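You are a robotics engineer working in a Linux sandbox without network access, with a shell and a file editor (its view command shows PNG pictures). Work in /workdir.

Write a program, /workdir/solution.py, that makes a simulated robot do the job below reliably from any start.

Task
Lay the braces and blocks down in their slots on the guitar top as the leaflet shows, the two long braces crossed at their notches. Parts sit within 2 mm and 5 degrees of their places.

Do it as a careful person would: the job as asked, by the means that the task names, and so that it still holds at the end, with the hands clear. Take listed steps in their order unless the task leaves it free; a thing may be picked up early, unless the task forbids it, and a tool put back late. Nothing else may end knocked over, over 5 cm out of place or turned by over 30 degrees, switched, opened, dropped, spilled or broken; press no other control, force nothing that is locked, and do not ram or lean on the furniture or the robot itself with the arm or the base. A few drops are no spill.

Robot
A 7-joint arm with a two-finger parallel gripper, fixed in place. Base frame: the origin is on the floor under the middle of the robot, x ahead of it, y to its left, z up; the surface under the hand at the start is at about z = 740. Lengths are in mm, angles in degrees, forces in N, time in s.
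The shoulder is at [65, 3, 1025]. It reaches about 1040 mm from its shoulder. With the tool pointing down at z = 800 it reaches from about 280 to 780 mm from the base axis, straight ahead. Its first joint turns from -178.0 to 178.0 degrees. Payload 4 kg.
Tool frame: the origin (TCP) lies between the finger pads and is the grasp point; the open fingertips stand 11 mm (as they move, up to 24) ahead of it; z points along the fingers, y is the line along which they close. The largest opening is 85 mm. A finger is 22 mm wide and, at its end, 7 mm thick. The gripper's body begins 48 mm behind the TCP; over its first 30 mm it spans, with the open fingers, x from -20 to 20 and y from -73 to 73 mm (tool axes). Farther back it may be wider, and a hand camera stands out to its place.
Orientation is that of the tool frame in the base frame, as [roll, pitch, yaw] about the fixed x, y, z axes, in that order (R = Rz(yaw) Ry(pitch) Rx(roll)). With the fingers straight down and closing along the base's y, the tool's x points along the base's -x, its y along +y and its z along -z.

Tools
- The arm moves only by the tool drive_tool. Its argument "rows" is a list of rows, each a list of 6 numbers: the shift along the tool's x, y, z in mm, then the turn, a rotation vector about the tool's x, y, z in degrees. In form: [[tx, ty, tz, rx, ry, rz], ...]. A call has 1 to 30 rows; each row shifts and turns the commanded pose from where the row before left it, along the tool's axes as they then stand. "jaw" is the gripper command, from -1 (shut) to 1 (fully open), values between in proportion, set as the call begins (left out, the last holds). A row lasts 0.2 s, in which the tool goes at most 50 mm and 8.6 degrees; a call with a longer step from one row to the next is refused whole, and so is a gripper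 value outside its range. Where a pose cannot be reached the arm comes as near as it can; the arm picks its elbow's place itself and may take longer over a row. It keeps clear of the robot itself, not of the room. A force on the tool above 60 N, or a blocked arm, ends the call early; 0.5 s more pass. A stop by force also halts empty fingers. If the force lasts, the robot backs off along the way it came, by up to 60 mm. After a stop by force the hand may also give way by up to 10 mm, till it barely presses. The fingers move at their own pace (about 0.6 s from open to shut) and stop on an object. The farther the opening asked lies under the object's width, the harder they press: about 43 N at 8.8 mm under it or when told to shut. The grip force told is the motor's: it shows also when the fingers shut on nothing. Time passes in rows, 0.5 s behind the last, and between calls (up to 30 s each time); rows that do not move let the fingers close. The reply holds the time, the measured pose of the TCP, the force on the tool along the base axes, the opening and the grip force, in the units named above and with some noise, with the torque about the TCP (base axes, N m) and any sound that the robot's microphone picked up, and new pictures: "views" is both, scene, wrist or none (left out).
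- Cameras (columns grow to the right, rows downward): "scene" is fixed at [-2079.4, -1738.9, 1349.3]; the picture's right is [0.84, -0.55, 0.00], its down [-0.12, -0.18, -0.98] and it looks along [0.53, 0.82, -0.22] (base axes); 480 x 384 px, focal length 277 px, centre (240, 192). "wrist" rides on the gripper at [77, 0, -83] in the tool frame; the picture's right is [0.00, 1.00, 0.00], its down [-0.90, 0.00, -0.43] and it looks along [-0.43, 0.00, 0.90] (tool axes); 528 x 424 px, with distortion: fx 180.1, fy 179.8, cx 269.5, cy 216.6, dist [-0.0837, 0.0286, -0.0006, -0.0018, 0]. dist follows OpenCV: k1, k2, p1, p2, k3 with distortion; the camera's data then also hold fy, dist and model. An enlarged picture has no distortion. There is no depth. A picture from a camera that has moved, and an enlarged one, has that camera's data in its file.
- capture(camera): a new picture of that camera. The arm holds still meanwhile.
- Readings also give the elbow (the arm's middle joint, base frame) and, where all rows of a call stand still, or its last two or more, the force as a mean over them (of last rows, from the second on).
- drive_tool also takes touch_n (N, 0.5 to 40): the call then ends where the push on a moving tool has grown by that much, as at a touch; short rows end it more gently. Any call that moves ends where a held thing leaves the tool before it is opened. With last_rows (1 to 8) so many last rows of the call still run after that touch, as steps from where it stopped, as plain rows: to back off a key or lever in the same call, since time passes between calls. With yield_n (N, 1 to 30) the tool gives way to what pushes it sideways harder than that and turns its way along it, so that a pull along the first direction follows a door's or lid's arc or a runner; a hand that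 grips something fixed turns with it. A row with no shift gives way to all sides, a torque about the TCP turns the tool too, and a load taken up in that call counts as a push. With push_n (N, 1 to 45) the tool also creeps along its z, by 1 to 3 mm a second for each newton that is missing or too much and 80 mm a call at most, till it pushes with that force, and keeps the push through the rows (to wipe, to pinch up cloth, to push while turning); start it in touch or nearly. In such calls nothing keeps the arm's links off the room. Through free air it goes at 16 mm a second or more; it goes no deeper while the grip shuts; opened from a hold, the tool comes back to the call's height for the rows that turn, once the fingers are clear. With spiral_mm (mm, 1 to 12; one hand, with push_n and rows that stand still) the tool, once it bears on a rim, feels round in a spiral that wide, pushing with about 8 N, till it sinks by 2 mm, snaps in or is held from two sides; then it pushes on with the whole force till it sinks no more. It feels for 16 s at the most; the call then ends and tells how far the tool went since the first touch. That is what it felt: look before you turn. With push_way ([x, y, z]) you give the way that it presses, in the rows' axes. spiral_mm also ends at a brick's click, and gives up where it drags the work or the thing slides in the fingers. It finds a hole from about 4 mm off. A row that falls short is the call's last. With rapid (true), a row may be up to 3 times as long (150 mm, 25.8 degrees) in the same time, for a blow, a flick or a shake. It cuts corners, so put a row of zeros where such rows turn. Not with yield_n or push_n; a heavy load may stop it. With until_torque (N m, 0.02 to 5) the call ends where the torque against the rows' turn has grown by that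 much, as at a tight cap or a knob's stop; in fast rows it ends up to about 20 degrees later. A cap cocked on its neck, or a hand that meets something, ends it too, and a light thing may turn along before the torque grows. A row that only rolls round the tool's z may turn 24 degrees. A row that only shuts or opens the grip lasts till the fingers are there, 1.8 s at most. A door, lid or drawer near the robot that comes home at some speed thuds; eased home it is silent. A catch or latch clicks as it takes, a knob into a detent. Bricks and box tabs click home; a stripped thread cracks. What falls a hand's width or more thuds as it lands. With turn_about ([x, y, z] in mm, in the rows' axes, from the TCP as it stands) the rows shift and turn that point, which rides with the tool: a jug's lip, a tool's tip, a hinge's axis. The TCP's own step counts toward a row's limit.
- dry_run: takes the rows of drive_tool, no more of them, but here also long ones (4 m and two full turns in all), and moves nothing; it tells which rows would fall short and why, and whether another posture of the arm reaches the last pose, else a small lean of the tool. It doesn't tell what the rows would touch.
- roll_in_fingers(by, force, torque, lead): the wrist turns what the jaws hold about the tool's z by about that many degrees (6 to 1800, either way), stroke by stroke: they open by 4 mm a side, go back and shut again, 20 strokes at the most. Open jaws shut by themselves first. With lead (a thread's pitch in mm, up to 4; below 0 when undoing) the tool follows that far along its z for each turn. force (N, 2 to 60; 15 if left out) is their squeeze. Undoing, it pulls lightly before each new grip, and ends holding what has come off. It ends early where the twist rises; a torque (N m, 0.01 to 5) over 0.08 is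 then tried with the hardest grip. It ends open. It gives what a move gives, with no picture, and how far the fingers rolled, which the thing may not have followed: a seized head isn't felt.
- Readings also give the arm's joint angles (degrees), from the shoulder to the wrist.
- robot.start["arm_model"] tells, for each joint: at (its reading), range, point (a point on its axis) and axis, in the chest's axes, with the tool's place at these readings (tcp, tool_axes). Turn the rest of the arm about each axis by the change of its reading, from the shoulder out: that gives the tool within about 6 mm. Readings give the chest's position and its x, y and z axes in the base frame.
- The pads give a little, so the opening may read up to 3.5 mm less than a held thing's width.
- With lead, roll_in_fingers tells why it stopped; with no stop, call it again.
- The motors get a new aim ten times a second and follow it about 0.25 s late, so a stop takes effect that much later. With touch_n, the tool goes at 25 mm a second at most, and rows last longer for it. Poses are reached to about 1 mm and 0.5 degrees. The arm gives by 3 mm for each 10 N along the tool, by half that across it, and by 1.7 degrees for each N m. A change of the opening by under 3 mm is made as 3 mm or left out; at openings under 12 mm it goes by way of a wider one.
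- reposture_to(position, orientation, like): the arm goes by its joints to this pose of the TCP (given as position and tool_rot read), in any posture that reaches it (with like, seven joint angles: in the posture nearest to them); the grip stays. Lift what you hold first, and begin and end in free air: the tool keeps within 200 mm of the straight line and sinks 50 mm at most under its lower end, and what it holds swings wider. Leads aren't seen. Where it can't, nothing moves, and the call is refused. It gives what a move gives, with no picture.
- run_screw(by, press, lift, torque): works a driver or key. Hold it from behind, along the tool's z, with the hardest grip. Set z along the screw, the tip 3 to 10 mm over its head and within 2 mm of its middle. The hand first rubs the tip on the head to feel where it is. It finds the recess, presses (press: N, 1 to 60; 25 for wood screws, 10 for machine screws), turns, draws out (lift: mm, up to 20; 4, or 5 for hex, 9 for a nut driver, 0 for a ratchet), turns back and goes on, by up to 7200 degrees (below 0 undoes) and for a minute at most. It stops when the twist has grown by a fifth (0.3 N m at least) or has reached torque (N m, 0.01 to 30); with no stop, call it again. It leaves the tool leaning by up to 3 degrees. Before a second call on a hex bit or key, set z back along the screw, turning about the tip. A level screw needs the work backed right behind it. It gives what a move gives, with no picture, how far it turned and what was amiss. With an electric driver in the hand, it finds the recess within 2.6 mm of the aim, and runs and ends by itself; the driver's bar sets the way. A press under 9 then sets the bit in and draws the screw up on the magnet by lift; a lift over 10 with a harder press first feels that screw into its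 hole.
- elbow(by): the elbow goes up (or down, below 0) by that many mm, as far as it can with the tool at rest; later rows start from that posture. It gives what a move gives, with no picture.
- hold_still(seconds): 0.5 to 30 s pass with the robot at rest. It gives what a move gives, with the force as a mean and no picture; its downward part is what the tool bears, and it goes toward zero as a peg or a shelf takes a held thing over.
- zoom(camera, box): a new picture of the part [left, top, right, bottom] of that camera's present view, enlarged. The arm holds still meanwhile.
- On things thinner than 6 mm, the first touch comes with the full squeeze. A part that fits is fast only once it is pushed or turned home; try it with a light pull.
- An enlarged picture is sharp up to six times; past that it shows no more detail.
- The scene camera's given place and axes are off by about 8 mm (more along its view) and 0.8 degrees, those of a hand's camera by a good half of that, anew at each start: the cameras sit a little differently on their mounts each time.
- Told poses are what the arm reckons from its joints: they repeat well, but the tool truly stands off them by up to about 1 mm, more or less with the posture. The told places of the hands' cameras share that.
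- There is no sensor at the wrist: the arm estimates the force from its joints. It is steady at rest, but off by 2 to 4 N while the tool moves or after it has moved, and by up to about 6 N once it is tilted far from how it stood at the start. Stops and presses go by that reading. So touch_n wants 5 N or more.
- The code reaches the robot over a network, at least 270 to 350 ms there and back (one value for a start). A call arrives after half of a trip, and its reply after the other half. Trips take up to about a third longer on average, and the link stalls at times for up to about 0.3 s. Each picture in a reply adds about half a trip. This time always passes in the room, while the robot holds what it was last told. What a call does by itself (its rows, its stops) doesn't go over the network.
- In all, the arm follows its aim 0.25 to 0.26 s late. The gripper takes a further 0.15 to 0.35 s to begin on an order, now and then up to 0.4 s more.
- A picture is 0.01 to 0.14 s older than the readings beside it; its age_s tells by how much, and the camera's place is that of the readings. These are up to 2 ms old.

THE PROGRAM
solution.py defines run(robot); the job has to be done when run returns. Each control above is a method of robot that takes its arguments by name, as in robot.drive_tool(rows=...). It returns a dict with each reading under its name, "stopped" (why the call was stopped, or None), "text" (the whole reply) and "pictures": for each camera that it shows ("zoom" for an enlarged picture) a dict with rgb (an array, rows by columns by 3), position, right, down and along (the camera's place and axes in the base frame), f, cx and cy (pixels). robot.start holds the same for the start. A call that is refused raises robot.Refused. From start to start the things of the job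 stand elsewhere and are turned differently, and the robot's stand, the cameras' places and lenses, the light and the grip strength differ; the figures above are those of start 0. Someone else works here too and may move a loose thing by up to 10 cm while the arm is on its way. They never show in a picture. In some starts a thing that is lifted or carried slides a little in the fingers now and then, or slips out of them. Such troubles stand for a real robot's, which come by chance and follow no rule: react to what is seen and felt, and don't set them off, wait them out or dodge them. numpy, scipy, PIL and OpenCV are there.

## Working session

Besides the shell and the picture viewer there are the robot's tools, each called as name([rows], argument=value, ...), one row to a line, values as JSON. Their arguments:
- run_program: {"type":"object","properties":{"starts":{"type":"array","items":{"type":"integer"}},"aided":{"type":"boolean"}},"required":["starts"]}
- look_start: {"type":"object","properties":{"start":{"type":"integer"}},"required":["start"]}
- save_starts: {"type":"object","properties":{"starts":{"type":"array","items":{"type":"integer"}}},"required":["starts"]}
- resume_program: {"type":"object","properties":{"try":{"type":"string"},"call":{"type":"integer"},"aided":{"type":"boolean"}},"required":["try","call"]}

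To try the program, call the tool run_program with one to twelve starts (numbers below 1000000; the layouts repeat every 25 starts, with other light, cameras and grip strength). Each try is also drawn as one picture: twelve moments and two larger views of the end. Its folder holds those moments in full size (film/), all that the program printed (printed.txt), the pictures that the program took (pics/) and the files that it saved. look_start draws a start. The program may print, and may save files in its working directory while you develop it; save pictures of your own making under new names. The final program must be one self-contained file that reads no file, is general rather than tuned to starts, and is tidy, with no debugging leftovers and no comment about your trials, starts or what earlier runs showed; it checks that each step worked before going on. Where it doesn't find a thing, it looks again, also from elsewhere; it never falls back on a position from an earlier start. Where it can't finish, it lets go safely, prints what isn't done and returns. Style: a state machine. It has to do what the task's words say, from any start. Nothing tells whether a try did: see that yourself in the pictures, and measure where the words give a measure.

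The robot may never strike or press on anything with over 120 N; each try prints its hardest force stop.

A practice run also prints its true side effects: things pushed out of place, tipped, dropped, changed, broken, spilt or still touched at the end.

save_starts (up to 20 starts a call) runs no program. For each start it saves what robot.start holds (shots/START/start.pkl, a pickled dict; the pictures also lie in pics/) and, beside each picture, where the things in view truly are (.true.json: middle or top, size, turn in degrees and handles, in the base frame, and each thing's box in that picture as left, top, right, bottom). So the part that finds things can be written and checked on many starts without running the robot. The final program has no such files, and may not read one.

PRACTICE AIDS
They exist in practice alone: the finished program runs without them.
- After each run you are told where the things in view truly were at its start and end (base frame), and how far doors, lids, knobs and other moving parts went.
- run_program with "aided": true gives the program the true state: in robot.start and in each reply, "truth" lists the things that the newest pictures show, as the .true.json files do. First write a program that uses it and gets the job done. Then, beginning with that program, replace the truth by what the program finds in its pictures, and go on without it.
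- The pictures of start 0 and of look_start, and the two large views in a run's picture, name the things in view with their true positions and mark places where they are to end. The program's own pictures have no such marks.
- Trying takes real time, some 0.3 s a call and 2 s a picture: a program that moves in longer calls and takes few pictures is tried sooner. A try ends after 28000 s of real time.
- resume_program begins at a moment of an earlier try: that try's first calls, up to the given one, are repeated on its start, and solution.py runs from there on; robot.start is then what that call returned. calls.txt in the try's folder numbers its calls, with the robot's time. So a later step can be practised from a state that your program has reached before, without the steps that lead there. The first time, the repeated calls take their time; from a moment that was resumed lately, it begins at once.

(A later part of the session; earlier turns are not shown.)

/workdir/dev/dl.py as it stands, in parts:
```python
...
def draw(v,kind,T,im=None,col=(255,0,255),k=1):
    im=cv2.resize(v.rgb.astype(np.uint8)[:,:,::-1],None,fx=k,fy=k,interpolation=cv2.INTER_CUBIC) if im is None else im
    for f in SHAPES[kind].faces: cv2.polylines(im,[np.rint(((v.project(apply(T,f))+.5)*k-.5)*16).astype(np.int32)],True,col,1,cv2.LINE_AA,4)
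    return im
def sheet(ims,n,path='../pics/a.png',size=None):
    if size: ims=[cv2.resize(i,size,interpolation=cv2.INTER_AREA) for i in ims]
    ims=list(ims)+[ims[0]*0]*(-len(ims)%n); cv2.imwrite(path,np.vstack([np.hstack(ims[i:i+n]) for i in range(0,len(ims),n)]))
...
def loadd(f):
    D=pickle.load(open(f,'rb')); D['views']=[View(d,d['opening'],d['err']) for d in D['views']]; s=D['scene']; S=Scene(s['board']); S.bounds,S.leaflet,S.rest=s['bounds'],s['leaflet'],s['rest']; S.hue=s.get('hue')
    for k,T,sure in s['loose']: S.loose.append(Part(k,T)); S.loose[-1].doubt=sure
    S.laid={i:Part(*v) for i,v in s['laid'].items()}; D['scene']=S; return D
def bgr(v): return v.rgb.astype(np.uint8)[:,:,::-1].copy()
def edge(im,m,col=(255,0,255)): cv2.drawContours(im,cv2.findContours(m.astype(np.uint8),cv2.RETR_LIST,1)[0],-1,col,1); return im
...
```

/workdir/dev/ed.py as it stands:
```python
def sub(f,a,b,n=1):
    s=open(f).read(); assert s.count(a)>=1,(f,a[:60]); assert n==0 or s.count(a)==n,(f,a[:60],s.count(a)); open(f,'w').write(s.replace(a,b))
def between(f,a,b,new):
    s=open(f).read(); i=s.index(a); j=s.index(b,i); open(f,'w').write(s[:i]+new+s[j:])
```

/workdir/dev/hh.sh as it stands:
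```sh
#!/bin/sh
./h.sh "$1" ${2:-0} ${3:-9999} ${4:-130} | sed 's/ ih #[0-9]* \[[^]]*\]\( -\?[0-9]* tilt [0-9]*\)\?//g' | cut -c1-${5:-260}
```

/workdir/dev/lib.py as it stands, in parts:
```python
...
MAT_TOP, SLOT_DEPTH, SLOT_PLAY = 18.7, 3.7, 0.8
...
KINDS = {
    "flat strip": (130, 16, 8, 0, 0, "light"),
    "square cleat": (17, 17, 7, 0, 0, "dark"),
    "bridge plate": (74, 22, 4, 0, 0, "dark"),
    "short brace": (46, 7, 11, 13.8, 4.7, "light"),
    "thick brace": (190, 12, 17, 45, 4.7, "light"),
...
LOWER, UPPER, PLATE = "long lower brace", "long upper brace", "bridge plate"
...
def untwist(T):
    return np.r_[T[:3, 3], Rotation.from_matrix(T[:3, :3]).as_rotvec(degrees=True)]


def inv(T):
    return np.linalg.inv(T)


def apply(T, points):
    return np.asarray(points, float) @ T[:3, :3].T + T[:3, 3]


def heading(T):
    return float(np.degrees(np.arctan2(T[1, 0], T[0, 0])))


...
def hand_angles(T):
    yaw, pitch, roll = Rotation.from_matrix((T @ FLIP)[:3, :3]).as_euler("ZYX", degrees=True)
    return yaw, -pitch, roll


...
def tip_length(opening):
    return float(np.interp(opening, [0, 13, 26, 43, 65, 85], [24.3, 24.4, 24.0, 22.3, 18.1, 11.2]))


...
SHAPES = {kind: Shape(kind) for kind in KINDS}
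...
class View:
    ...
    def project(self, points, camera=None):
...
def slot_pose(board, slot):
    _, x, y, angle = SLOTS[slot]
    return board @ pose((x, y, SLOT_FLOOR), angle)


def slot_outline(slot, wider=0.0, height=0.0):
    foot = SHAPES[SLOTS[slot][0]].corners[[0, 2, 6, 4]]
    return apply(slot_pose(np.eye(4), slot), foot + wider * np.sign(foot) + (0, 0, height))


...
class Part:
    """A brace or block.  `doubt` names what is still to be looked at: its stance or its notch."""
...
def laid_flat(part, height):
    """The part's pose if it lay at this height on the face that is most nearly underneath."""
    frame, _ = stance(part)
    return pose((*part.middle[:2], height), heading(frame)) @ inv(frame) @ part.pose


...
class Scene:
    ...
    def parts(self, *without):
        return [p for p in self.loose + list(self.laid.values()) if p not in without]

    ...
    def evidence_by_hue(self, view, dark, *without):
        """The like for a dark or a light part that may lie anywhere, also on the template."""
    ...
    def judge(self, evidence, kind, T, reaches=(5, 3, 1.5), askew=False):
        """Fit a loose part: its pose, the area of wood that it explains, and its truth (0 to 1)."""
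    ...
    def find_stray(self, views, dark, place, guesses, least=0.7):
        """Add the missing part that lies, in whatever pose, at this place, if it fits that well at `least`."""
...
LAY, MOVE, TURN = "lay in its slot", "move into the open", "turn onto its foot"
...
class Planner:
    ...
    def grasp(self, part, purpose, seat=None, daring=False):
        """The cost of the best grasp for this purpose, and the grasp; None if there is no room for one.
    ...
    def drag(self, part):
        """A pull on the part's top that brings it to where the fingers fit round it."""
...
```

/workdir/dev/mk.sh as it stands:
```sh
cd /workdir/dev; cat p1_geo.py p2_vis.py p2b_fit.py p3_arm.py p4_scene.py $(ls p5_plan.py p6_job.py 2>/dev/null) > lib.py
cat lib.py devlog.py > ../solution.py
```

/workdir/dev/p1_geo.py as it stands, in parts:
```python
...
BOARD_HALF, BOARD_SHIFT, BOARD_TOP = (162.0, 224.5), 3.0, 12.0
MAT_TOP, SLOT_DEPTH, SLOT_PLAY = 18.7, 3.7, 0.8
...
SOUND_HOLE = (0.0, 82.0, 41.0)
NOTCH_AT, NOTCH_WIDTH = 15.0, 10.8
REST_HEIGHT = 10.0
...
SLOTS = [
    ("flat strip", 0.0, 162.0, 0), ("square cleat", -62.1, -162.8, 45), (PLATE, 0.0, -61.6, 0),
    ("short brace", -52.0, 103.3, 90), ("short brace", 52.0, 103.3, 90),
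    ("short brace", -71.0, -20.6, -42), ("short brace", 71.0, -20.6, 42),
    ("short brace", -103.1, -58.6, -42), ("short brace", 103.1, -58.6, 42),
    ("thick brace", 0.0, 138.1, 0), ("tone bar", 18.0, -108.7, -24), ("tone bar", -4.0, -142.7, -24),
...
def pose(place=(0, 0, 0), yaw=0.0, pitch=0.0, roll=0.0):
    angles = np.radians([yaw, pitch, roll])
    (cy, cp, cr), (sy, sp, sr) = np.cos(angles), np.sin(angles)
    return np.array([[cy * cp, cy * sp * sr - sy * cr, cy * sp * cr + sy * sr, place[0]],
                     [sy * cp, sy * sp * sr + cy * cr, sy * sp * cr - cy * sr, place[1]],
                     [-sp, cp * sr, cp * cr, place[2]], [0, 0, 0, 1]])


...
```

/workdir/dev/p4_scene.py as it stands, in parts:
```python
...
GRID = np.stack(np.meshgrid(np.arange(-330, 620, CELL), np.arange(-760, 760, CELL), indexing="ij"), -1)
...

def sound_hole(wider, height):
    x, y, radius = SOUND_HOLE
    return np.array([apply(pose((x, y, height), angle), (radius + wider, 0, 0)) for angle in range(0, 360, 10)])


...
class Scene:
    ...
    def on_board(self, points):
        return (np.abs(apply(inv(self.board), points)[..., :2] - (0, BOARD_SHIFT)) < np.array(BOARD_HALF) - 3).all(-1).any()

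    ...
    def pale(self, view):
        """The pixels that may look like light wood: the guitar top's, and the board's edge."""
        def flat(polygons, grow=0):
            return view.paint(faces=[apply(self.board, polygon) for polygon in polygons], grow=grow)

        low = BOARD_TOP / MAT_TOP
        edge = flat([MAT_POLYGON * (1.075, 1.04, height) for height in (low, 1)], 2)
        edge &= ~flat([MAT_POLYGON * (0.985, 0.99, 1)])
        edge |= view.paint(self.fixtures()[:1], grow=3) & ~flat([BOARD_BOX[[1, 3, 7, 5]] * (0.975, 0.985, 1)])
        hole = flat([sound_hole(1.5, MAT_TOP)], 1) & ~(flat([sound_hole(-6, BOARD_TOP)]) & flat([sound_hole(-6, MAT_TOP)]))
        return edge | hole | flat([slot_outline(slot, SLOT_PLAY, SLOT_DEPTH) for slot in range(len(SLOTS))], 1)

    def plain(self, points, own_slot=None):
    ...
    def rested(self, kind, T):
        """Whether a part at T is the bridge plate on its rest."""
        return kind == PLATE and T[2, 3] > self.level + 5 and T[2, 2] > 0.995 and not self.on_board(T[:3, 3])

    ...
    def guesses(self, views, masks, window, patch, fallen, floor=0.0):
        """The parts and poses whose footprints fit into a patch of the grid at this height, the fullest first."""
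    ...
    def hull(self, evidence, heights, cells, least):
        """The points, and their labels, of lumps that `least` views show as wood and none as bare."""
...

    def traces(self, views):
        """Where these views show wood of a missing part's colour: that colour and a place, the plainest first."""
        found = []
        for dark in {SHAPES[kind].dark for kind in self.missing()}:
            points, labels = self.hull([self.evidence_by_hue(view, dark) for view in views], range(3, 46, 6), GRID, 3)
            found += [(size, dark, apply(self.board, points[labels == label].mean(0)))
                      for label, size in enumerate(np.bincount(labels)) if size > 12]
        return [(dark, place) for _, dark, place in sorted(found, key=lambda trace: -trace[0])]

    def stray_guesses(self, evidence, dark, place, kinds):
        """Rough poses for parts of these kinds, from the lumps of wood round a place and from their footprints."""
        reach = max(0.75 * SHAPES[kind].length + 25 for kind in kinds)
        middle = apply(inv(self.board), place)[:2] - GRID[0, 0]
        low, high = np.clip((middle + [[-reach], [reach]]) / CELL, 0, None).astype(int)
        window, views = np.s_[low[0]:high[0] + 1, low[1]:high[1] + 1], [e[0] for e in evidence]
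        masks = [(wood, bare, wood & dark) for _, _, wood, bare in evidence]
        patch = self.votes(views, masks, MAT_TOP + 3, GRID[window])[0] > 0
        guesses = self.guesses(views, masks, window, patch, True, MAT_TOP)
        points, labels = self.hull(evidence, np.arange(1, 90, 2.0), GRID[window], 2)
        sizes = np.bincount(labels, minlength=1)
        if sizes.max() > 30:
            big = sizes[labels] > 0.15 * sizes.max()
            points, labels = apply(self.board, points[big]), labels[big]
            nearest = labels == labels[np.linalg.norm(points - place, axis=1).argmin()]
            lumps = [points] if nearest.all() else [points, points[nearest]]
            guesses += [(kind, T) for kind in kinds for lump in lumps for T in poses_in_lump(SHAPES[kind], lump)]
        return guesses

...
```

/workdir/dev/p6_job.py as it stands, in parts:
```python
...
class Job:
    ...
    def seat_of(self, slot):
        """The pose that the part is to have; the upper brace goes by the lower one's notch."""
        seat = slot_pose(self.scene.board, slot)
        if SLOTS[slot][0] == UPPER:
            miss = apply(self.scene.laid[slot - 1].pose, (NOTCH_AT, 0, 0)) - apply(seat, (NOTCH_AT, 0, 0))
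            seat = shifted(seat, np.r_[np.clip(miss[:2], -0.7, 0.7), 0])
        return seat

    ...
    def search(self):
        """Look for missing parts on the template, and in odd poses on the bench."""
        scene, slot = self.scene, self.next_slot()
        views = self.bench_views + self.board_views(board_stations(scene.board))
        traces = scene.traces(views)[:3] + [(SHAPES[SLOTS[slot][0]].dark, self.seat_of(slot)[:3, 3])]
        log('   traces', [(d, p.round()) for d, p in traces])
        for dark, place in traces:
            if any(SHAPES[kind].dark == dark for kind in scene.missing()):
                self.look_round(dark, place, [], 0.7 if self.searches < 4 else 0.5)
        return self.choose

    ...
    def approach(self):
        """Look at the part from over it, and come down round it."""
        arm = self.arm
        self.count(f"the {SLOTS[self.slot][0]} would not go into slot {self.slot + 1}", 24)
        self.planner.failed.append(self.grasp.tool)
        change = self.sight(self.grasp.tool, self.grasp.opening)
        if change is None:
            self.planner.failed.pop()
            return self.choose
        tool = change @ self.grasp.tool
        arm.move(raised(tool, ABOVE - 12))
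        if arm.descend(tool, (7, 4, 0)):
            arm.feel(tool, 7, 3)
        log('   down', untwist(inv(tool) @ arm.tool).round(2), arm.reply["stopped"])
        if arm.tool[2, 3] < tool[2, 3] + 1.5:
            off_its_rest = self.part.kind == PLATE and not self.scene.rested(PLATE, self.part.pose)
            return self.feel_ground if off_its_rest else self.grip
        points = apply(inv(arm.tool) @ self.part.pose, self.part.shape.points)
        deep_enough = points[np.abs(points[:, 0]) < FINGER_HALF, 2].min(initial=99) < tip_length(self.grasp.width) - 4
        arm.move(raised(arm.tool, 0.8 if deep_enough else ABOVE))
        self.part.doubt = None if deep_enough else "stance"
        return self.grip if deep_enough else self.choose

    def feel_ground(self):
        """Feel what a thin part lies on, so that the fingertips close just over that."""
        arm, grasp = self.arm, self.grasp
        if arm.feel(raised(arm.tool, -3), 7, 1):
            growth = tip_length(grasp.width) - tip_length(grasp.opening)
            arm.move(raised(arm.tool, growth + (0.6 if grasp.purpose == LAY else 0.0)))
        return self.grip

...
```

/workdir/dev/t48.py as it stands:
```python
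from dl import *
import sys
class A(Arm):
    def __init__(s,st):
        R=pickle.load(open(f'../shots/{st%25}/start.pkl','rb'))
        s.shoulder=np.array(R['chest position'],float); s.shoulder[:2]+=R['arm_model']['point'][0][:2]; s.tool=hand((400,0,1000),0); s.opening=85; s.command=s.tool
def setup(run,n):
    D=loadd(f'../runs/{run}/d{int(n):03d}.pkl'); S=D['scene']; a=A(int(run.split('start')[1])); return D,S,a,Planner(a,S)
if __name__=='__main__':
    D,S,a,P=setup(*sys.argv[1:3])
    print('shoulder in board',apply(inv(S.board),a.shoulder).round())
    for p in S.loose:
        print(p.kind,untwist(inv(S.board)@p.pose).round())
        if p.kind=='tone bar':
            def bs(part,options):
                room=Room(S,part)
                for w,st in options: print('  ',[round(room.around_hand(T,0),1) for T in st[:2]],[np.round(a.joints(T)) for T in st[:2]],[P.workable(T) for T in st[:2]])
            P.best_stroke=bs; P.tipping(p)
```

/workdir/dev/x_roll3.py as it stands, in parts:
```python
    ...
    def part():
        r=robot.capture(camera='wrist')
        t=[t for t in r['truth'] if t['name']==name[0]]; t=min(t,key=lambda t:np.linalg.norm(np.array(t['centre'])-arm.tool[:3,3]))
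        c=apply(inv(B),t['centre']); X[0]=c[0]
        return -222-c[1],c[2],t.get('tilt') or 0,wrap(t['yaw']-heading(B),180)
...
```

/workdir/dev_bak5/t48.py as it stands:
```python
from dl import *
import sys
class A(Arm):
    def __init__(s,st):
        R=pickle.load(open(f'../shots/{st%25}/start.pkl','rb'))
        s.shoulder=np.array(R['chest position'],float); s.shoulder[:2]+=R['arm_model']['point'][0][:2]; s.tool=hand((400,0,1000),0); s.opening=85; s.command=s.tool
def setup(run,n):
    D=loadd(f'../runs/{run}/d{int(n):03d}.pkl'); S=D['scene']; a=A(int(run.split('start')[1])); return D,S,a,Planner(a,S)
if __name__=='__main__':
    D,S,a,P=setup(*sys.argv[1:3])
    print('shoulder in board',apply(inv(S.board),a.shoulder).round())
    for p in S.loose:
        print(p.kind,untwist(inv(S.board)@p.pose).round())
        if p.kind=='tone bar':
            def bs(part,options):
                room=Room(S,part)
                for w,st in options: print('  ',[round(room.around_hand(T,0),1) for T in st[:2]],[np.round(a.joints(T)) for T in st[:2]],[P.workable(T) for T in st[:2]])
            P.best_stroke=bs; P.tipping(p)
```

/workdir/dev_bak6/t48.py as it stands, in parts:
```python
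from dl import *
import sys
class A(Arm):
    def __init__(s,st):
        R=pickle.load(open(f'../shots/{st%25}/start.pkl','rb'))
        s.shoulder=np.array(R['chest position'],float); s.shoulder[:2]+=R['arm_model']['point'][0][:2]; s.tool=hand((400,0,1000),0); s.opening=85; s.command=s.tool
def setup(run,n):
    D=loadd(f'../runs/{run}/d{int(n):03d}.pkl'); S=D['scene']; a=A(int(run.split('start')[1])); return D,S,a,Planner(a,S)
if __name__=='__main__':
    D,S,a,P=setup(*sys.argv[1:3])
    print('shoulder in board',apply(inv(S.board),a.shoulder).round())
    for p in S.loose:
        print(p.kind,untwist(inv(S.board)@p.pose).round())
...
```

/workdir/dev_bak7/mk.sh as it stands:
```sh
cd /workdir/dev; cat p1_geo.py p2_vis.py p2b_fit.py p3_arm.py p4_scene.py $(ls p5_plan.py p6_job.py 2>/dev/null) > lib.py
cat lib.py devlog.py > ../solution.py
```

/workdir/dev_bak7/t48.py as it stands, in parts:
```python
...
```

```bash
cd /workdir/dev; ./hh.sh 053_start19 0 1100; ./hh.sh 053_start21
```

```text
 |find_template |calibrate
42 level 739.6972229441878 [3.18 3.13 1.73 -0.22 0.06 -0.1 ] |survey
66 found 16 [] #1 |make_room look 1.0 #2 grip 15.9 |set_down -1.1
105 SLOT 0 flat strip cost 0.3 [28, 16, 0, 0] lay [180. -0. 0] look 1.0 #3 grip 15.9 |rim -0.2 |lower s0:1.5 s0:0.1 |home 0.2 ok-0.2
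147 SLOT 1 square cleat cost 0.2 [29, 17, 0, 0] lay [-90. -0. -0] look 0.99 #7 grip 16.8 |rim -0.6 |lower s0:3.0 s2:0.8 s0:0.2 |home 0.1 ok-0.9
197 SLOT 2 bridge plate cost 2.9 [34, 22, 0, 0] lay [0. -0. 0] look 0.95 #11 grip 22.0 |lower 2.7 |home 0.2 ok-0.4
236 SLOT 3 short brace cost 0.5 [19, 7, 0, 0] lay [180. -0. 0] look 0.99 #15 grip 6.8 |rim -0.7 |lower s0:3.6 s2:1.4 s0:0.3 |home 0.3 ok-0.7
286 SLOT 4 short brace cost 0.5 [19, 7, 0, 0] lay [-0. 0. 0] look 0.99 #19 grip 6.8
305 TROUBLE stopped in row 17: the held thing left the tool |survey
338 found 11 [] #21 |search round #23 strays [short, 5236, 0.99, short, 52
378 clear short brace [88. 107. 19. 0. -0. 84] [19. 7. 0. 0] look 1.0 #24 grip 6.8 |set_down -0.1
417 examined [short brace, [0, 0, 1], [-1, -1, -0]] #25 |review ok0.3 ok-0.5 ok-0.6 ok-0.9
439 SLOT 4 short brace cost 0.5 [19, 7, 0, 0] lay [0. 0. -0] look 0.99 #27 grip 6.8 |rim 0.1 |lower s0:3.1 s2:0.7 s0:-0.0 |home 0.3 ok-0.3
492 SLOT 5 short brace cost 0.3 [19, 7, 0, 0] lay [0. 0. -0] look 0.99 #31 grip 6.8
512 TROUBLE stopped in row 20: the held thing left the tool |survey
545 found 10 [] #33 |search round #35 strays [short, 1622, 0.98, short, 83
585 clear short brace [-84. 136. 21. -78. 8. -0] [58. 46. 0. 0] look 1.0 #36 grip 0.0 round #37 strays [short, -442, 0.0, short, -53 |survey
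648 found 10 [] #38 |search round #40 strays [short, -481, 0.14, short, -6 round #41 strays [short, -710, 0.11, short, -1 round #42 strays [short, -506, 0.0, short, -70 |survey
744 found 10 [] #43 |search round #45 strays [short, -527, 0.11, short, -7 round #46 strays [short, -809, 0.11, short, -7 round #47 strays [short, -493, 0.0, short, -71 |survey
839 found 10 [] #48 |search round #50 strays [short, -606, 0.11, short, -8 round #51 strays [short, -1030, 0.09, short, - round #52 strays [short, -506, 0.0, short, -72 |review ok0.2 ok-0.3 ok-0.6 ok-0.8 check [-0.05 0.05 -0.45] 0.91 wrong 0 61 slot 4 end 3.6 
937 SLOT 5 short brace cost 0.7 [19, 7, 6, 0] lay [0. 6. -0] look 0.99 #55 grip 6.8 |rim -0.4 |lower s0:1.6 s0:0.4 |home 0.2 ok-0.8
981 SLOT 6 short brace cost 1.8 [19, 7, 12, 0] lay [-0. 12. 0] look 0.99 #59 grip 6.8 |rim -0.3 |lower s0:1.1 s0:0.6 |home 0.2 ok-0.4
1026 SLOT 7 short brace cost 7.0 [12, 7, 0, 0] lay [180. 0. -0] look 0.99 #63 grip 6.8 |rim -0.3 |lower s0:3.3 s2:1.4 s0:0.2 |home 0.0 ok-1.1 |survey
 |find_template |calibrate
42 level 739.7196797599076 [-4.45 -3.58 4.22 -0.12 -0.41 0.02] |survey
66 found 16 [] #1
66 SLOT 0 flat strip cost 4.1 [28, 16, 10, 0] move [-0. 10. 0] look 1.0 #2 grip 16.0 |set_down -0.4
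106 SLOT 0 flat strip cost 0.2 [28, 16, 0, 0] lay [0. -0. 0] look 1.0 #3 grip 16.0 |rim -0.3 |lower s0:1.3 s0:0.4 |home -0.2 ok-0.3
148 SLOT 1 square cleat cost 0.1 [29, 17, 0, 0] lay [180. -0. -0] look 0.98 #7 grip 16.7 |rim -0.3 |lower s0:1.0 s0:0.2 |home -0.2 ok-1.1
191 SLOT 2 bridge plate cost 2.8 [34, 22, 0, 0] lay [0. -0. 0] look 0.98 #11 grip 22.1 |lower 2.3 |home -0.2 ok0.1
230 SLOT 3 short brace cost 0.3 [19, 7, 0, 0] lay [180. 0. 0] look 0.97 #15 grip 7.1 |rim -0.4 |lower s0:3.9 s2:1.2 s0:0.3 |home -0.2 ok-1.0
280 SLOT 4 short brace cost 0.4 [19, 7, 0, 0] lay [-0. 0. 0] look 1.0 #19 grip 6.8 |rim -0.3 |lower s0:3.8 s2:1.4 s0:0.4 |home -0.4 ok-0.6
330 SLOT 5 short brace cost 0.3 [19, 7, 0, 0] lay [0. 0. -0] look 0.99 #23 grip 6.8 |rim -0.3 |lower s0:1.9 s0:0.4 |home -0.4 ok-0.3
374 SLOT 6 short brace cost 0.3 [19, 7, 0, 0] lay [0. -0. -0] look 1.0 #27 grip 6.8 |rim -0.3 |lower s0:1.5 s0:0.2 |home -0.4 ok-1.0
418 SLOT 7 short brace cost 0.7 [19, 7, 0, 0] lay [180. -0. -0] look 0.97 #31 grip 6.8 |rim -0.2 |lower s0:3.9 s2:1.6 s0:0.2 |home -0.4 ok-1.0
467 SLOT 8 short brace cost 3.9 [19, 7, 18, 0] lay [-180. 18. -0] look 1.0 #35 grip 6.8 |rim -0.1 |lower s0:1.6 s0:0.4 |home -0.3 ok-0.3
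513 SLOT 9 thick brace cost 2.1 [24, 12, 0, 0] lay [0. 0. -0] look 1.0 #39 grip 11.9 |rim -0.3 |lower s0:0.9 s0:0.3 |home -0.2 ok-0.0
556 SLOT 10 tone bar cost 0.4 [20, 8, 6, 0] lay [180. 6. 0] look 1.0 #43 grip 8.2 |rim -0.5 |lower s0:1.2 s0:0.2 |home -0.2 ok0.1
601 SLOT 11 tone bar cost 0.4 [20, 8, 0, 0] lay [180. 0. 0] look 1.0 #47 grip 8.2 |rim -0.4 |lower s0:3.3 s2:1.3 s0:0.3 |home -0.3 ok0.7 |read_notch
655 notch [0.82 0. 0.02 0.02] #51
655 SLOT 12 long lower brace cost 2.2 [21, 9, 0, 0] lay [180. 0. 0] look 1.0 #52 grip 8.8 |rim -0.7 |lower s0:2.7 s0:0.5 |home -0.2 ok0.8 |read_notch
704 notch [0.03 0.03 0.54 0.02] #56
704 SLOT 13 long upper brace cost 2.6 [21, 9, 0, 0] lay [180. 0. 0] look 1.0 #57 grip 8.8 |cross s0:13.8 s0:5.7 |lower s0:0.9 s0:-0.1 |home -0.3 ok1.0
749 SLOT 14 tail block cost 0.1 [27, 15, 0, 0] lay [0. -0. 0] look 0.99 #61 grip 15.0 |rim -0.3 |lower s0:1.3 s0:0.4 |home -0.3 ok-1.2
793 SLOT 15 neck block cost 0.2 [40, 28, 0, 0] lay [-0. -0. -0] look 0.99 #65 grip 27.9 |rim -0.2 |lower s0:1.3 s0:0.3 |home -0.2 ok-1.1 |review ok0.5 ok-1.1 ok-0.6 ok-0.5 ok1.5 ok-0.1 ok0.1 ok-0.1 ok-0.1 ok0.2 ok0.9 ok0.1 ok0.7 ok0.1 ok0.3 ok-0.8 |finish
```

```bash
cd /workdir/dev; cat > t69.py <<'E'
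from t48 import *
ims=[]
for a_ in sys.argv[2:]:
    D,S,a,P=setup(sys.argv[1],a_)
    known=[p.middle for p in S.parts()]
    print(a_,apply(inv(S.board),D['place']).round(),[(t['name'],apply(inv(S.board),t['centre']).round(1),t.get('tilt'),round(t['yaw']-heading(S.board))) for t in D['truth'] if t['name'] in KINDS and min([np.linalg.norm(np.array(t['centre'])-m) for m in known]+[99])>5])
    k=len(S.loose); S.find_stray(D['views'],D['dark'],D['place'],D['guesses'])
    for i in range(4):
        if i>=len(D['views']): ims.append(np.zeros((424,528,3),np.uint8)); continue
        v=D['views'][i]; im=bgr(v); edge(im,S.evidence_by_hue(v,D['dark'],*S.loose[k:])[2],(0,255,0))
        for p in S.loose[k:]: draw(v,p.kind,p.pose,im)
        ims.append(im)
sheet(ims,4,size=(396,318))
E
python3 t69.py 053_start19 35 37 40; grep "traces" ../runs/053_start19/log.txt | cut -c1-250
```

```text
35 [-98. 141.  23.] [('short brace', array([-83.6, 141.3,  22.3]), 73, -5)]
   strays [('short', 1622, 0.98), ('short', 831, 0.82), ('short', 1336, 0.92), ('short', 834, 0.8), ('short', 385, 0.53), ('short', 388, 0.54), ('short', 964, 0.77), ('short', 983, 0.79)]
37 [-83. 141.  22.] [('short brace', array([-68. , 139.9,  18.3]), 90, -2)]
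   strays [('short', -442, 0.0), ('short', -534, 0.0)]
40 [145. 211.  11.] []
   strays [('short', -481, 0.14), ('short', -685, 0.12), ('short', -608, 0.13), ('short', -1088, 0.09), ('short', -1093, 0.09), ('short', -1070, 0.09)]
 361.4    traces [(False, array([354., 554., 761.])), (False, array([616., 370., 750.])), (False, array([323., 664., 750.])), (False, array([333., 523., 755.]))] 
 567.7    traces [(False, array([200., 444., 763.])), (False, array([617., 370., 750.])), (False, array([323., 664., 751.])), (False, array([333., 348., 755.]))] 
 671.9    traces [(False, array([322., 665., 751.])), (False, array([617., 370., 751.])), (False, array([333., 348., 755.]))] 
 767.0    traces [(False, array([323., 665., 750.])), (False, array([617., 370., 750.])), (False, array([333., 348., 755.]))] 
 861.8    traces [(False, array([323., 664., 750.])), (False, array([616., 369., 752.])), (False, array([333., 348., 755.]))] 
1201.8    traces [(False, array([323., 664., 751.])), (False, array([616., 370., 751.])), (False, array([483., 444., 755.]))] 
1294.1    traces [(False, array([323., 665., 750.])), (False, array([616., 369., 752.])), (False, array([483., 444., 755.]))] 
1387.4    traces [(False, array([322., 664., 750.])), (False, array([617., 370., 750.])), (False, array([483., 444., 755.]))] 
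1554.8    traces [(False, array([323., 664., 751.])), (False, array([617., 370., 751.])), (False, array([483., 444., 755.]))] 
1647.3    traces [(False, array([617., 370., 751.])), (False, array([323., 664., 750.])), (False, array([483., 444., 755.]))] 
```

View /workdir/pics/a.png

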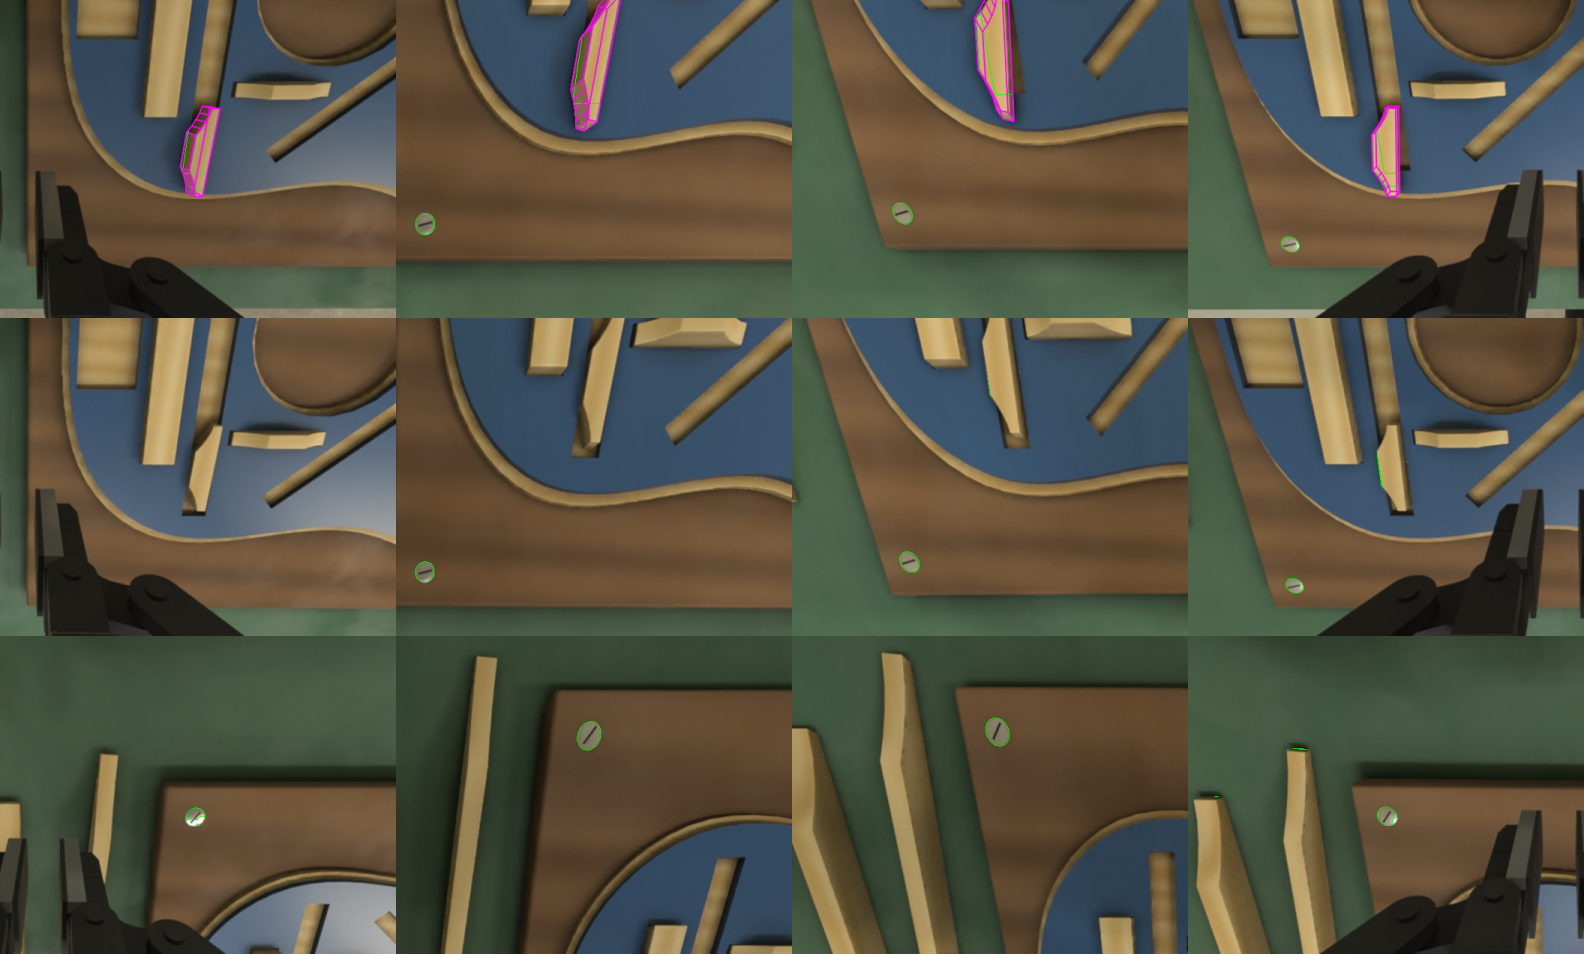

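```bash
cd /workdir/dev; cat > e9.py <<'E'
from ed import *
sub('p4_scene.py',"""        return edge | hole | flat([slot_outline(slot, SLOT_PLAY, SLOT_DEPTH) for slot in range(len(SLOTS))], 1)
""","""        floors, rims = (flat([slot_outline(slot, SLOT_PLAY, height) for slot in range(len(SLOTS))], 1)
                        for height in (0, SLOT_DEPTH))
        return edge | hole | floors & rims | flat([disc(x, y, 7, BOARD_TOP) for x, y in SCREWS], 1)
""")
sub('p4_scene.py',"""def sound_hole(wider, height):
    x, y, radius = SOUND_HOLE
    return np.array([apply(pose((x, y, height), angle), (radius + wider, 0, 0)) for angle in range(0, 360, 10)])
""","""def disc(x, y, radius, height):
    return np.array([apply(pose((x, y, height), angle), (radius, 0, 0)) for angle in range(0, 360, 10)])


def sound_hole(wider, height):
    return disc(*SOUND_HOLE[:2], SOUND_HOLE[2] + wider, height)
""")
sub('p1_geo.py',"NOTCH_AT, NOTCH_WIDTH =","SCREWS = list(itertools.product((-146.0, 146.0), (-205.5, 211.5)))\nNOTCH_AT, NOTCH_WIDTH =")
E
python3 e9.py; sh mk.sh; cat > t70.py <<'E'
from t48 import *
B=loadd(f'../runs/{sys.argv[1]}/d{int(sys.argv[2]):03d}.pkl'); D,S,a,P=setup(sys.argv[1],sys.argv[3])
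ims=[]
for v in D['views']:
    im=bgr(v); w=S.evidence_by_hue(v,False)[2]; im[w]=(0,255,0)
    for x,y in SCREWS: cv2.polylines(im,[np.rint(v.project(apply(S.board,disc(x,y,7,12)))).astype(np.int32)],True,(0,0,255))
    ims.append(im)
ev=[S.evidence_by_hue(v,False) for v in B['views']+D['views']]
for least in (3,2,1):
    points,labels=S.hull(ev,range(3,46,6),GRID,least)
    print(least,sorted([(int(s),points[labels==l].mean(0).round().tolist()) for l,s in enumerate(np.bincount(labels)) if s>3])[::-1][:8])
sheet(ims,3)
E
python3 t70.py 053_start19 38 39
```

```text
3 []
2 [(7, [-64.0, 144.0, 21.0]), (6, [-71.0, 136.0, 27.0]), (4, [-64.0, 137.0, 27.0])]
1 [(142, [-70.0, 138.0, 24.0]), (29, [-190.0, 220.0, 15.0]), (22, [61.0, -290.0, 19.0]), (22, [-173.0, 191.0, 33.0]), (18, [-201.0, 234.0, 3.0]), (13, [-195.0, 227.0, 9.0]), (11, [-162.0, 173.0, 45.0]), (11, [-168.0, 182.0, 39.0])]
```

View /workdir/pics/a.png

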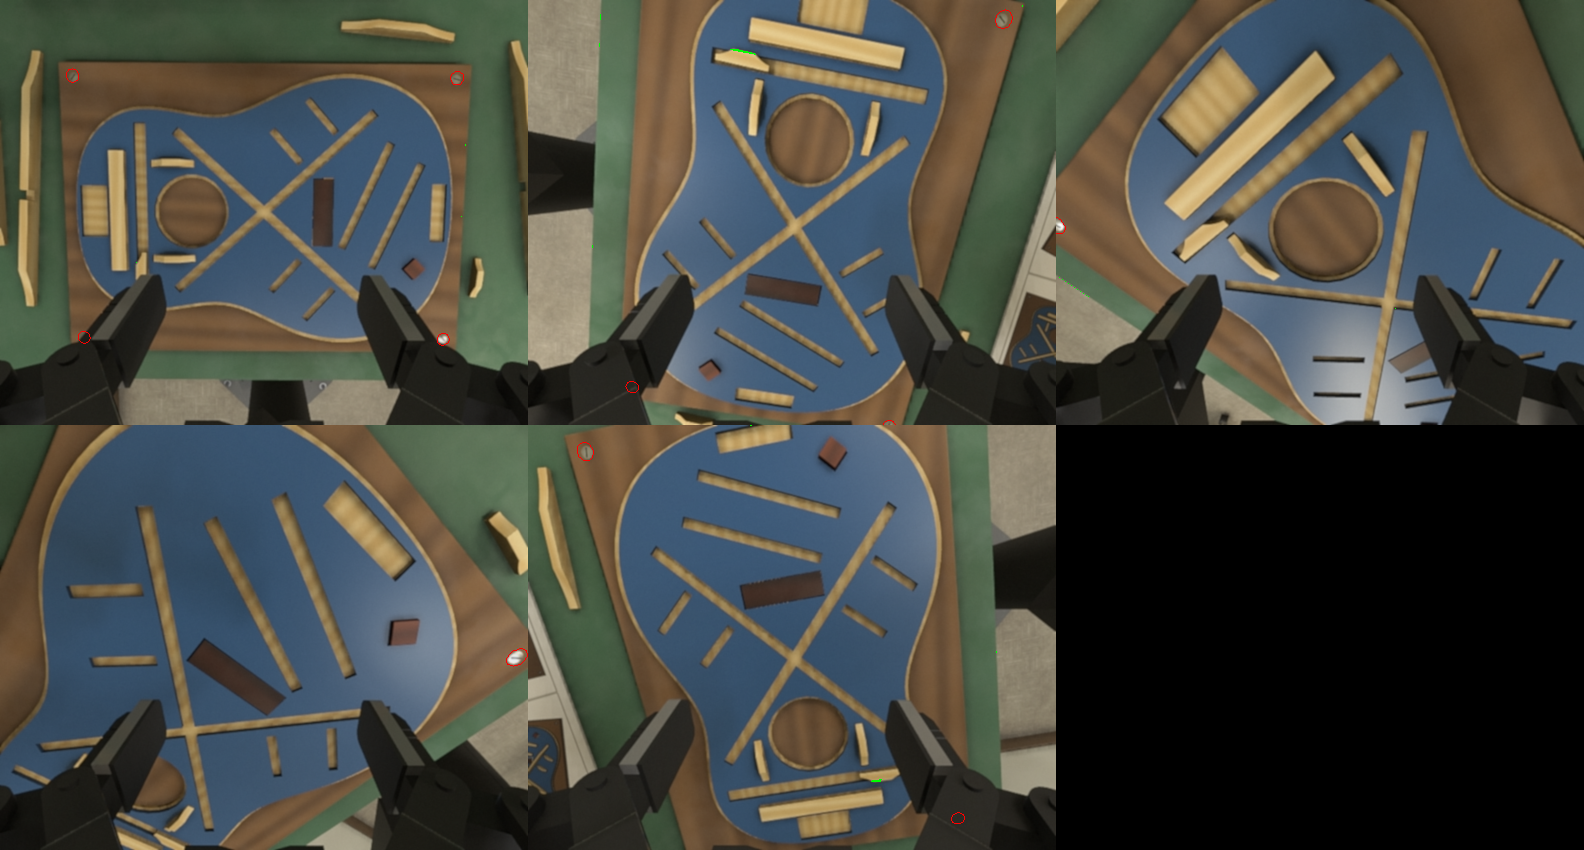

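```bash
cd /workdir/dev; cat > t71.py <<'E'
from t48 import *
D,S,a,P=setup('053_start19',37)
def in_slots(self,place,kinds):
    for slot in set(range(len(SLOTS)))-set(self.laid):
        seat,size=slot_pose(self.board,slot),SHAPES[SLOTS[slot][0]].size
        x,y,_=apply(inv(seat),place)
        for kind in kinds:
            shape=SHAPES[kind]; room=(size[0]-shape.length)/2
            if room>=0 and abs(y)<size[1]/2+8 and abs(x)<size[0]/2:
                for roll in (0,90,-90):
                    if shape.size[2 if roll else 1]<size[1]+2*SLOT_PLAY:
                        T=seat@pose((np.clip(x,-room,room),0,0),roll=roll)@pose((0,0,-shape.height/2))
                        yield kind,laid_flat(Part(kind,T),seat[2,3])
ev=[S.evidence_by_hue(v,False) for v in D['views']]
best=None
for place in (D['place'],apply(S.board,(-70,138,24))):
  for kind,T in in_slots(S,place,['short brace']):
    for r,ask in (((9,6,4),True),((4,3,2,1.5),True),((4,3,2,1.5),False)):
        T2,ar,tr=S.judge(ev,kind,T,r,askew=ask); print(untwist(inv(S.board)@T).round(),r,ask,untwist(inv(S.board)@T2).round(),round(ar),round(tr,2))
        if best is None or ar>best[0]: best=ar,T2
ims=[]
for v,e in zip(D['views'],ev):
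    im=bgr(v); im[e[2]]=(0,255,0); edge(im,e[1],(255,255,255)); draw(v,'short brace',best[1],im); ims.append(im)
sheet(ims,2)
E
python3 t71.py
```

```text
[-72. 138.  15.   0.   0.  -0.] (9, 6, 4) True [-69. 137.  14.  -8.  -0.  -0.] 305 0.96
[-72. 138.  15.   0.   0.  -0.] (4, 3, 2, 1.5) True [-69. 135.  15. -21.  -0.  -1.] 340 0.88
[-72. 138.  15.   0.   0.  -0.] (4, 3, 2, 1.5) False [-68. 139.  15.  -0.   0.  -0.] 167 0.63
[-72. 144.  18.  90.   0.  -0.] (9, 6, 4) True [-71. 143.  16.  70.  -2.   2.] 38 0.49
[-72. 144.  18.  90.   0.  -0.] (4, 3, 2, 1.5) True [-68. 144.  17.  74.  -4.   5.] -2 0.37
[-72. 144.  18.  90.   0.  -0.] (4, 3, 2, 1.5) False [-70. 144.  18.  90.  -2.  -2.] -163 0.27
[-72. 133.  18. -90.  -0.  -0.] (9, 6, 4) True [-68. 133.  18. -94.   2.  -1.] 269 0.73
[-72. 133.  18. -90.  -0.  -0.] (4, 3, 2, 1.5) True [ -68.  133.   21. -112.    2.   -1.] 379 0.97
[-72. 133.  18. -90.  -0.  -0.] (4, 3, 2, 1.5) False [-68. 133.  18. -90.   1.  -1.] 219 0.72
[-70. 138.  15.   0.   0.  -0.] (9, 6, 4) True [-68. 137.  14.  -8.  -0.  -1.] 319 0.95
[-70. 138.  15.   0.   0.  -0.] (4, 3, 2, 1.5) True [-69. 135.  16. -26.   0.  -2.] 373 0.87
[-70. 138.  15.   0.   0.  -0.] (4, 3, 2, 1.5) False [-68. 139.  15.  -0.  -0.  -1.] 183 0.66
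[-70. 144.  18.  90.   0.  -0.] (9, 6, 4) True [-69. 144.  17.  77.  -2.   1.] -21 0.38
[-70. 144.  18.  90.   0.  -0.] (4, 3, 2, 1.5) True [-69. 144.  17.  76.  -1.  -1.] -43 0.35
[-70. 144.  18.  90.   0.  -0.] (4, 3, 2, 1.5) False [-67. 144.  18.  90.  -1.  -1.] -134 0.29
[-70. 133.  18. -90.  -0.  -0.] (9, 6, 4) True [-68. 133.  18. -93.   2.  -1.] 263 0.73
[-70. 133.  18. -90.  -0.  -0.] (4, 3, 2, 1.5) True [ -68.  133.   21. -112.    2.   -1.] 395 0.97
[-70. 133.  18. -90.  -0.  -0.] (4, 3, 2, 1.5) False [-68. 133.  18. -90.   1.  -1.] 220 0.72
```

View /workdir/pics/a.png

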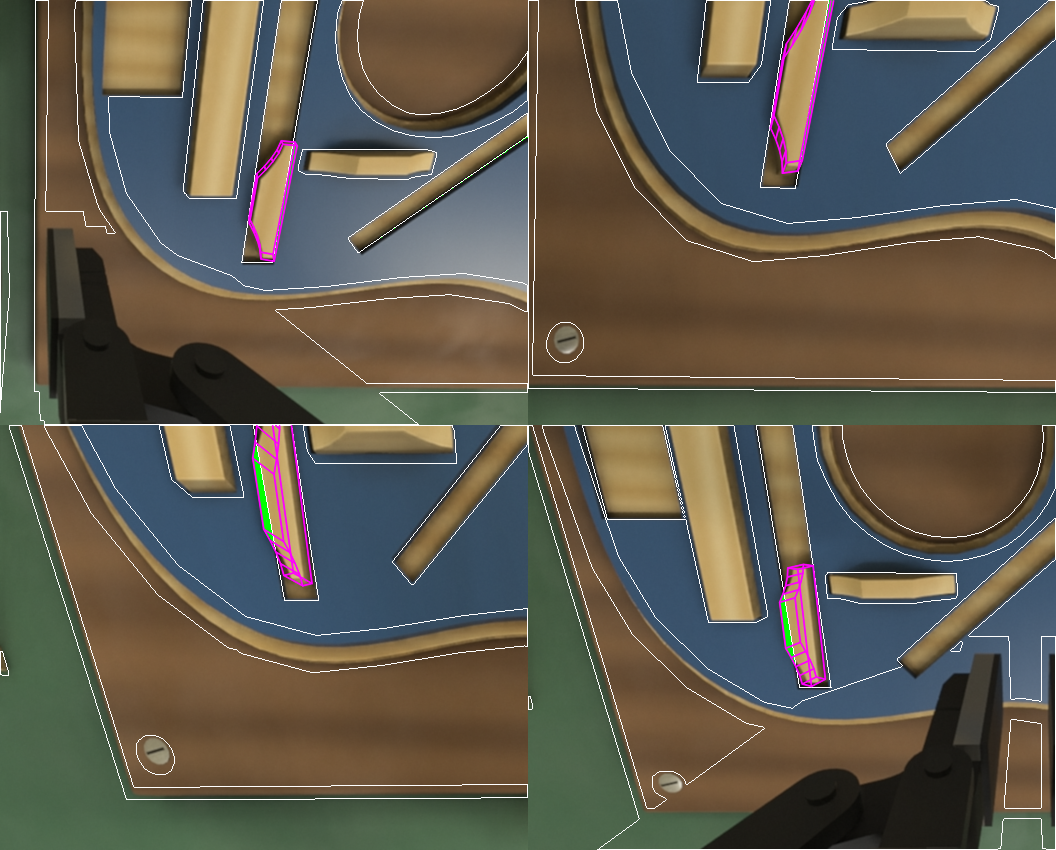

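```bash
cd /workdir/dev; cat > e9.py <<'E'
from ed import *
f='p4_scene.py'
sub(f,'''    def traces(self, views):
        """Where these views show wood of a missing part's colour: that colour and a place, the plainest first."""
''','''    def traces(self, views, least):
        """Where `least` views show wood of a missing part's colour: that colour and a place, the plainest first."""
''')
sub(f,"range(3, 46, 6), GRID, 3)","range(3, 46, 6), GRID, least)")
sub(f,'''    def stray_guesses(self''','''    def in_slots(self, place, kinds):
        """The ways in which parts of these kinds may lie in an empty slot at this place."""
        for slot, kind, roll in itertools.product(set(range(len(SLOTS))) - set(self.laid), kinds, (0, 90, -90)):
            seat, hollow, shape = slot_pose(self.board, slot), SHAPES[SLOTS[slot][0]], SHAPES[kind]
            (x, y, _), room = apply(inv(seat), place), (hollow.length - shape.length) / 2
            fits = room >= 0 and shape.size[2 if roll else 1] < hollow.width + 2 * SLOT_PLAY
            if fits and abs(x) < hollow.length / 2 and abs(y) < hollow.width / 2 + 8:
                T = seat @ pose((np.clip(x, -room, room), 0, 0), roll=roll) @ pose((0, 0, -shape.height / 2))
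                yield kind, laid_flat(Part(kind, T), seat[2, 3])

    def stray_guesses(self''')
sub(f,"guesses = self.guesses(views, masks, window, patch, True, MAT_TOP)","guesses = self.guesses(views, masks, window, patch, True, MAT_TOP) + list(self.in_slots(place, kinds))")
f='p6_job.py'
sub(f,'''        traces = scene.traces(views)[:3] + [(SHAPES[SLOTS[slot][0]].dark, self.seat_of(slot)[:3, 3])]
''','''        in_its_slot = SHAPES[SLOTS[slot][0]].dark, self.seat_of(slot)[:3, 3]
        traces = scene.traces(views, 3)[:3] + [in_its_slot] + scene.traces(views, 1)[:2]
''')
sub(f,'''            off_its_rest = self.part.kind == PLATE and not self.scene.rested(PLATE, self.part.pose)
            return self.feel_ground if off_its_rest else self.grip
''','''            off_its_rest = self.part.kind == PLATE and not self.scene.rested(PLATE, self.part.pose)
            return self.feel_ground if off_its_rest or self.scene.on_board(self.part.middle) else self.grip
''')
sub(f,"Feel what a thin part lies on, so that","Feel what a thin or stray part lies on, so that")
E
python3 e9.py; sh mk.sh; python3 t62.py | grep -v "49_start11\|49_start12\|47_start17"; cat > t71.py <<'E'
from t48 import *
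D,S,a,P=setup('053_start19',37)
S.find_stray(D['views'],False,D['place'],D['guesses']); p=S.loose[-1]
for T in (p.pose,S.board@pose((-68,134.4,18.5),-2,0,-90)):
    p.pose=T; print(untwist(inv(S.board)@T).round(1))
    c,g=P.grasp(p,MOVE)
    if g: L=inv(S.board)@g.tool; print(c,g[1:],np.round(hand_angles(L)),[apply(L,(x,y,tip_length(g.width))).round(1) for y in (-g.width/2,g.width/2) for x in (-11,11)])
    s=P.drag(p); print(s and (apply(inv(S.board),s.start[:3,3]).round(),apply(inv(S.board),s.end[:3,3]).round()))
E
python3 t71.py
```

```text
Counter({'ok': 94, 'none': 46, 'OFF': 13, 'MISS': 9}) time 1.7 7.176811456680298
OFF 047_start4/d006 [('thick ', 90)] e=4.0 tilt 31
OFF 049_start13/d066 [('long l', 65)] e=3.8 tilt 121
OFF 053_start19/d037 [('short ', 90)] e=2.5 tilt 46
   strays [('short', 420, 0.94), ('short', 421, 0.94), ('short', 364, 0.9), ('short', 393, 0.87), ('short', 368, 0.91), ('short', 355, 0.82)]
[-68.2 134.1  16.2   1.4  69.3 164.5]
5.87741246113087 (np.float64(58.02296629036799), np.float64(46.02296629036799), 0, 0.0, 'move into the open') [88. -0.  0.] [array([-91.4, 127.7,  22.4]), array([-90.7, 149.7,  22.4]), array([-45.4, 126.3,  22.4]), array([-44.7, 148.3,  22.4])]
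(array([-68., 137.,  51.]), array([-138.,  139.,   48.]))
[-68.  134.4  18.5 -90.    1.6  -1.6]
10.362731595382787 (np.float64(58.0), np.float64(46.0), 0, 0.0, 'move into the open') [88. -0.  0.] [array([-91.2, 129.7,  19.7]), array([-90.4, 151.7,  19.7]), array([-45.2, 128.1,  19.7]), array([-44.4, 150.1,  19.7])]
(array([-68., 139.,  46.]), array([-116.,  190.,   43.]))
```

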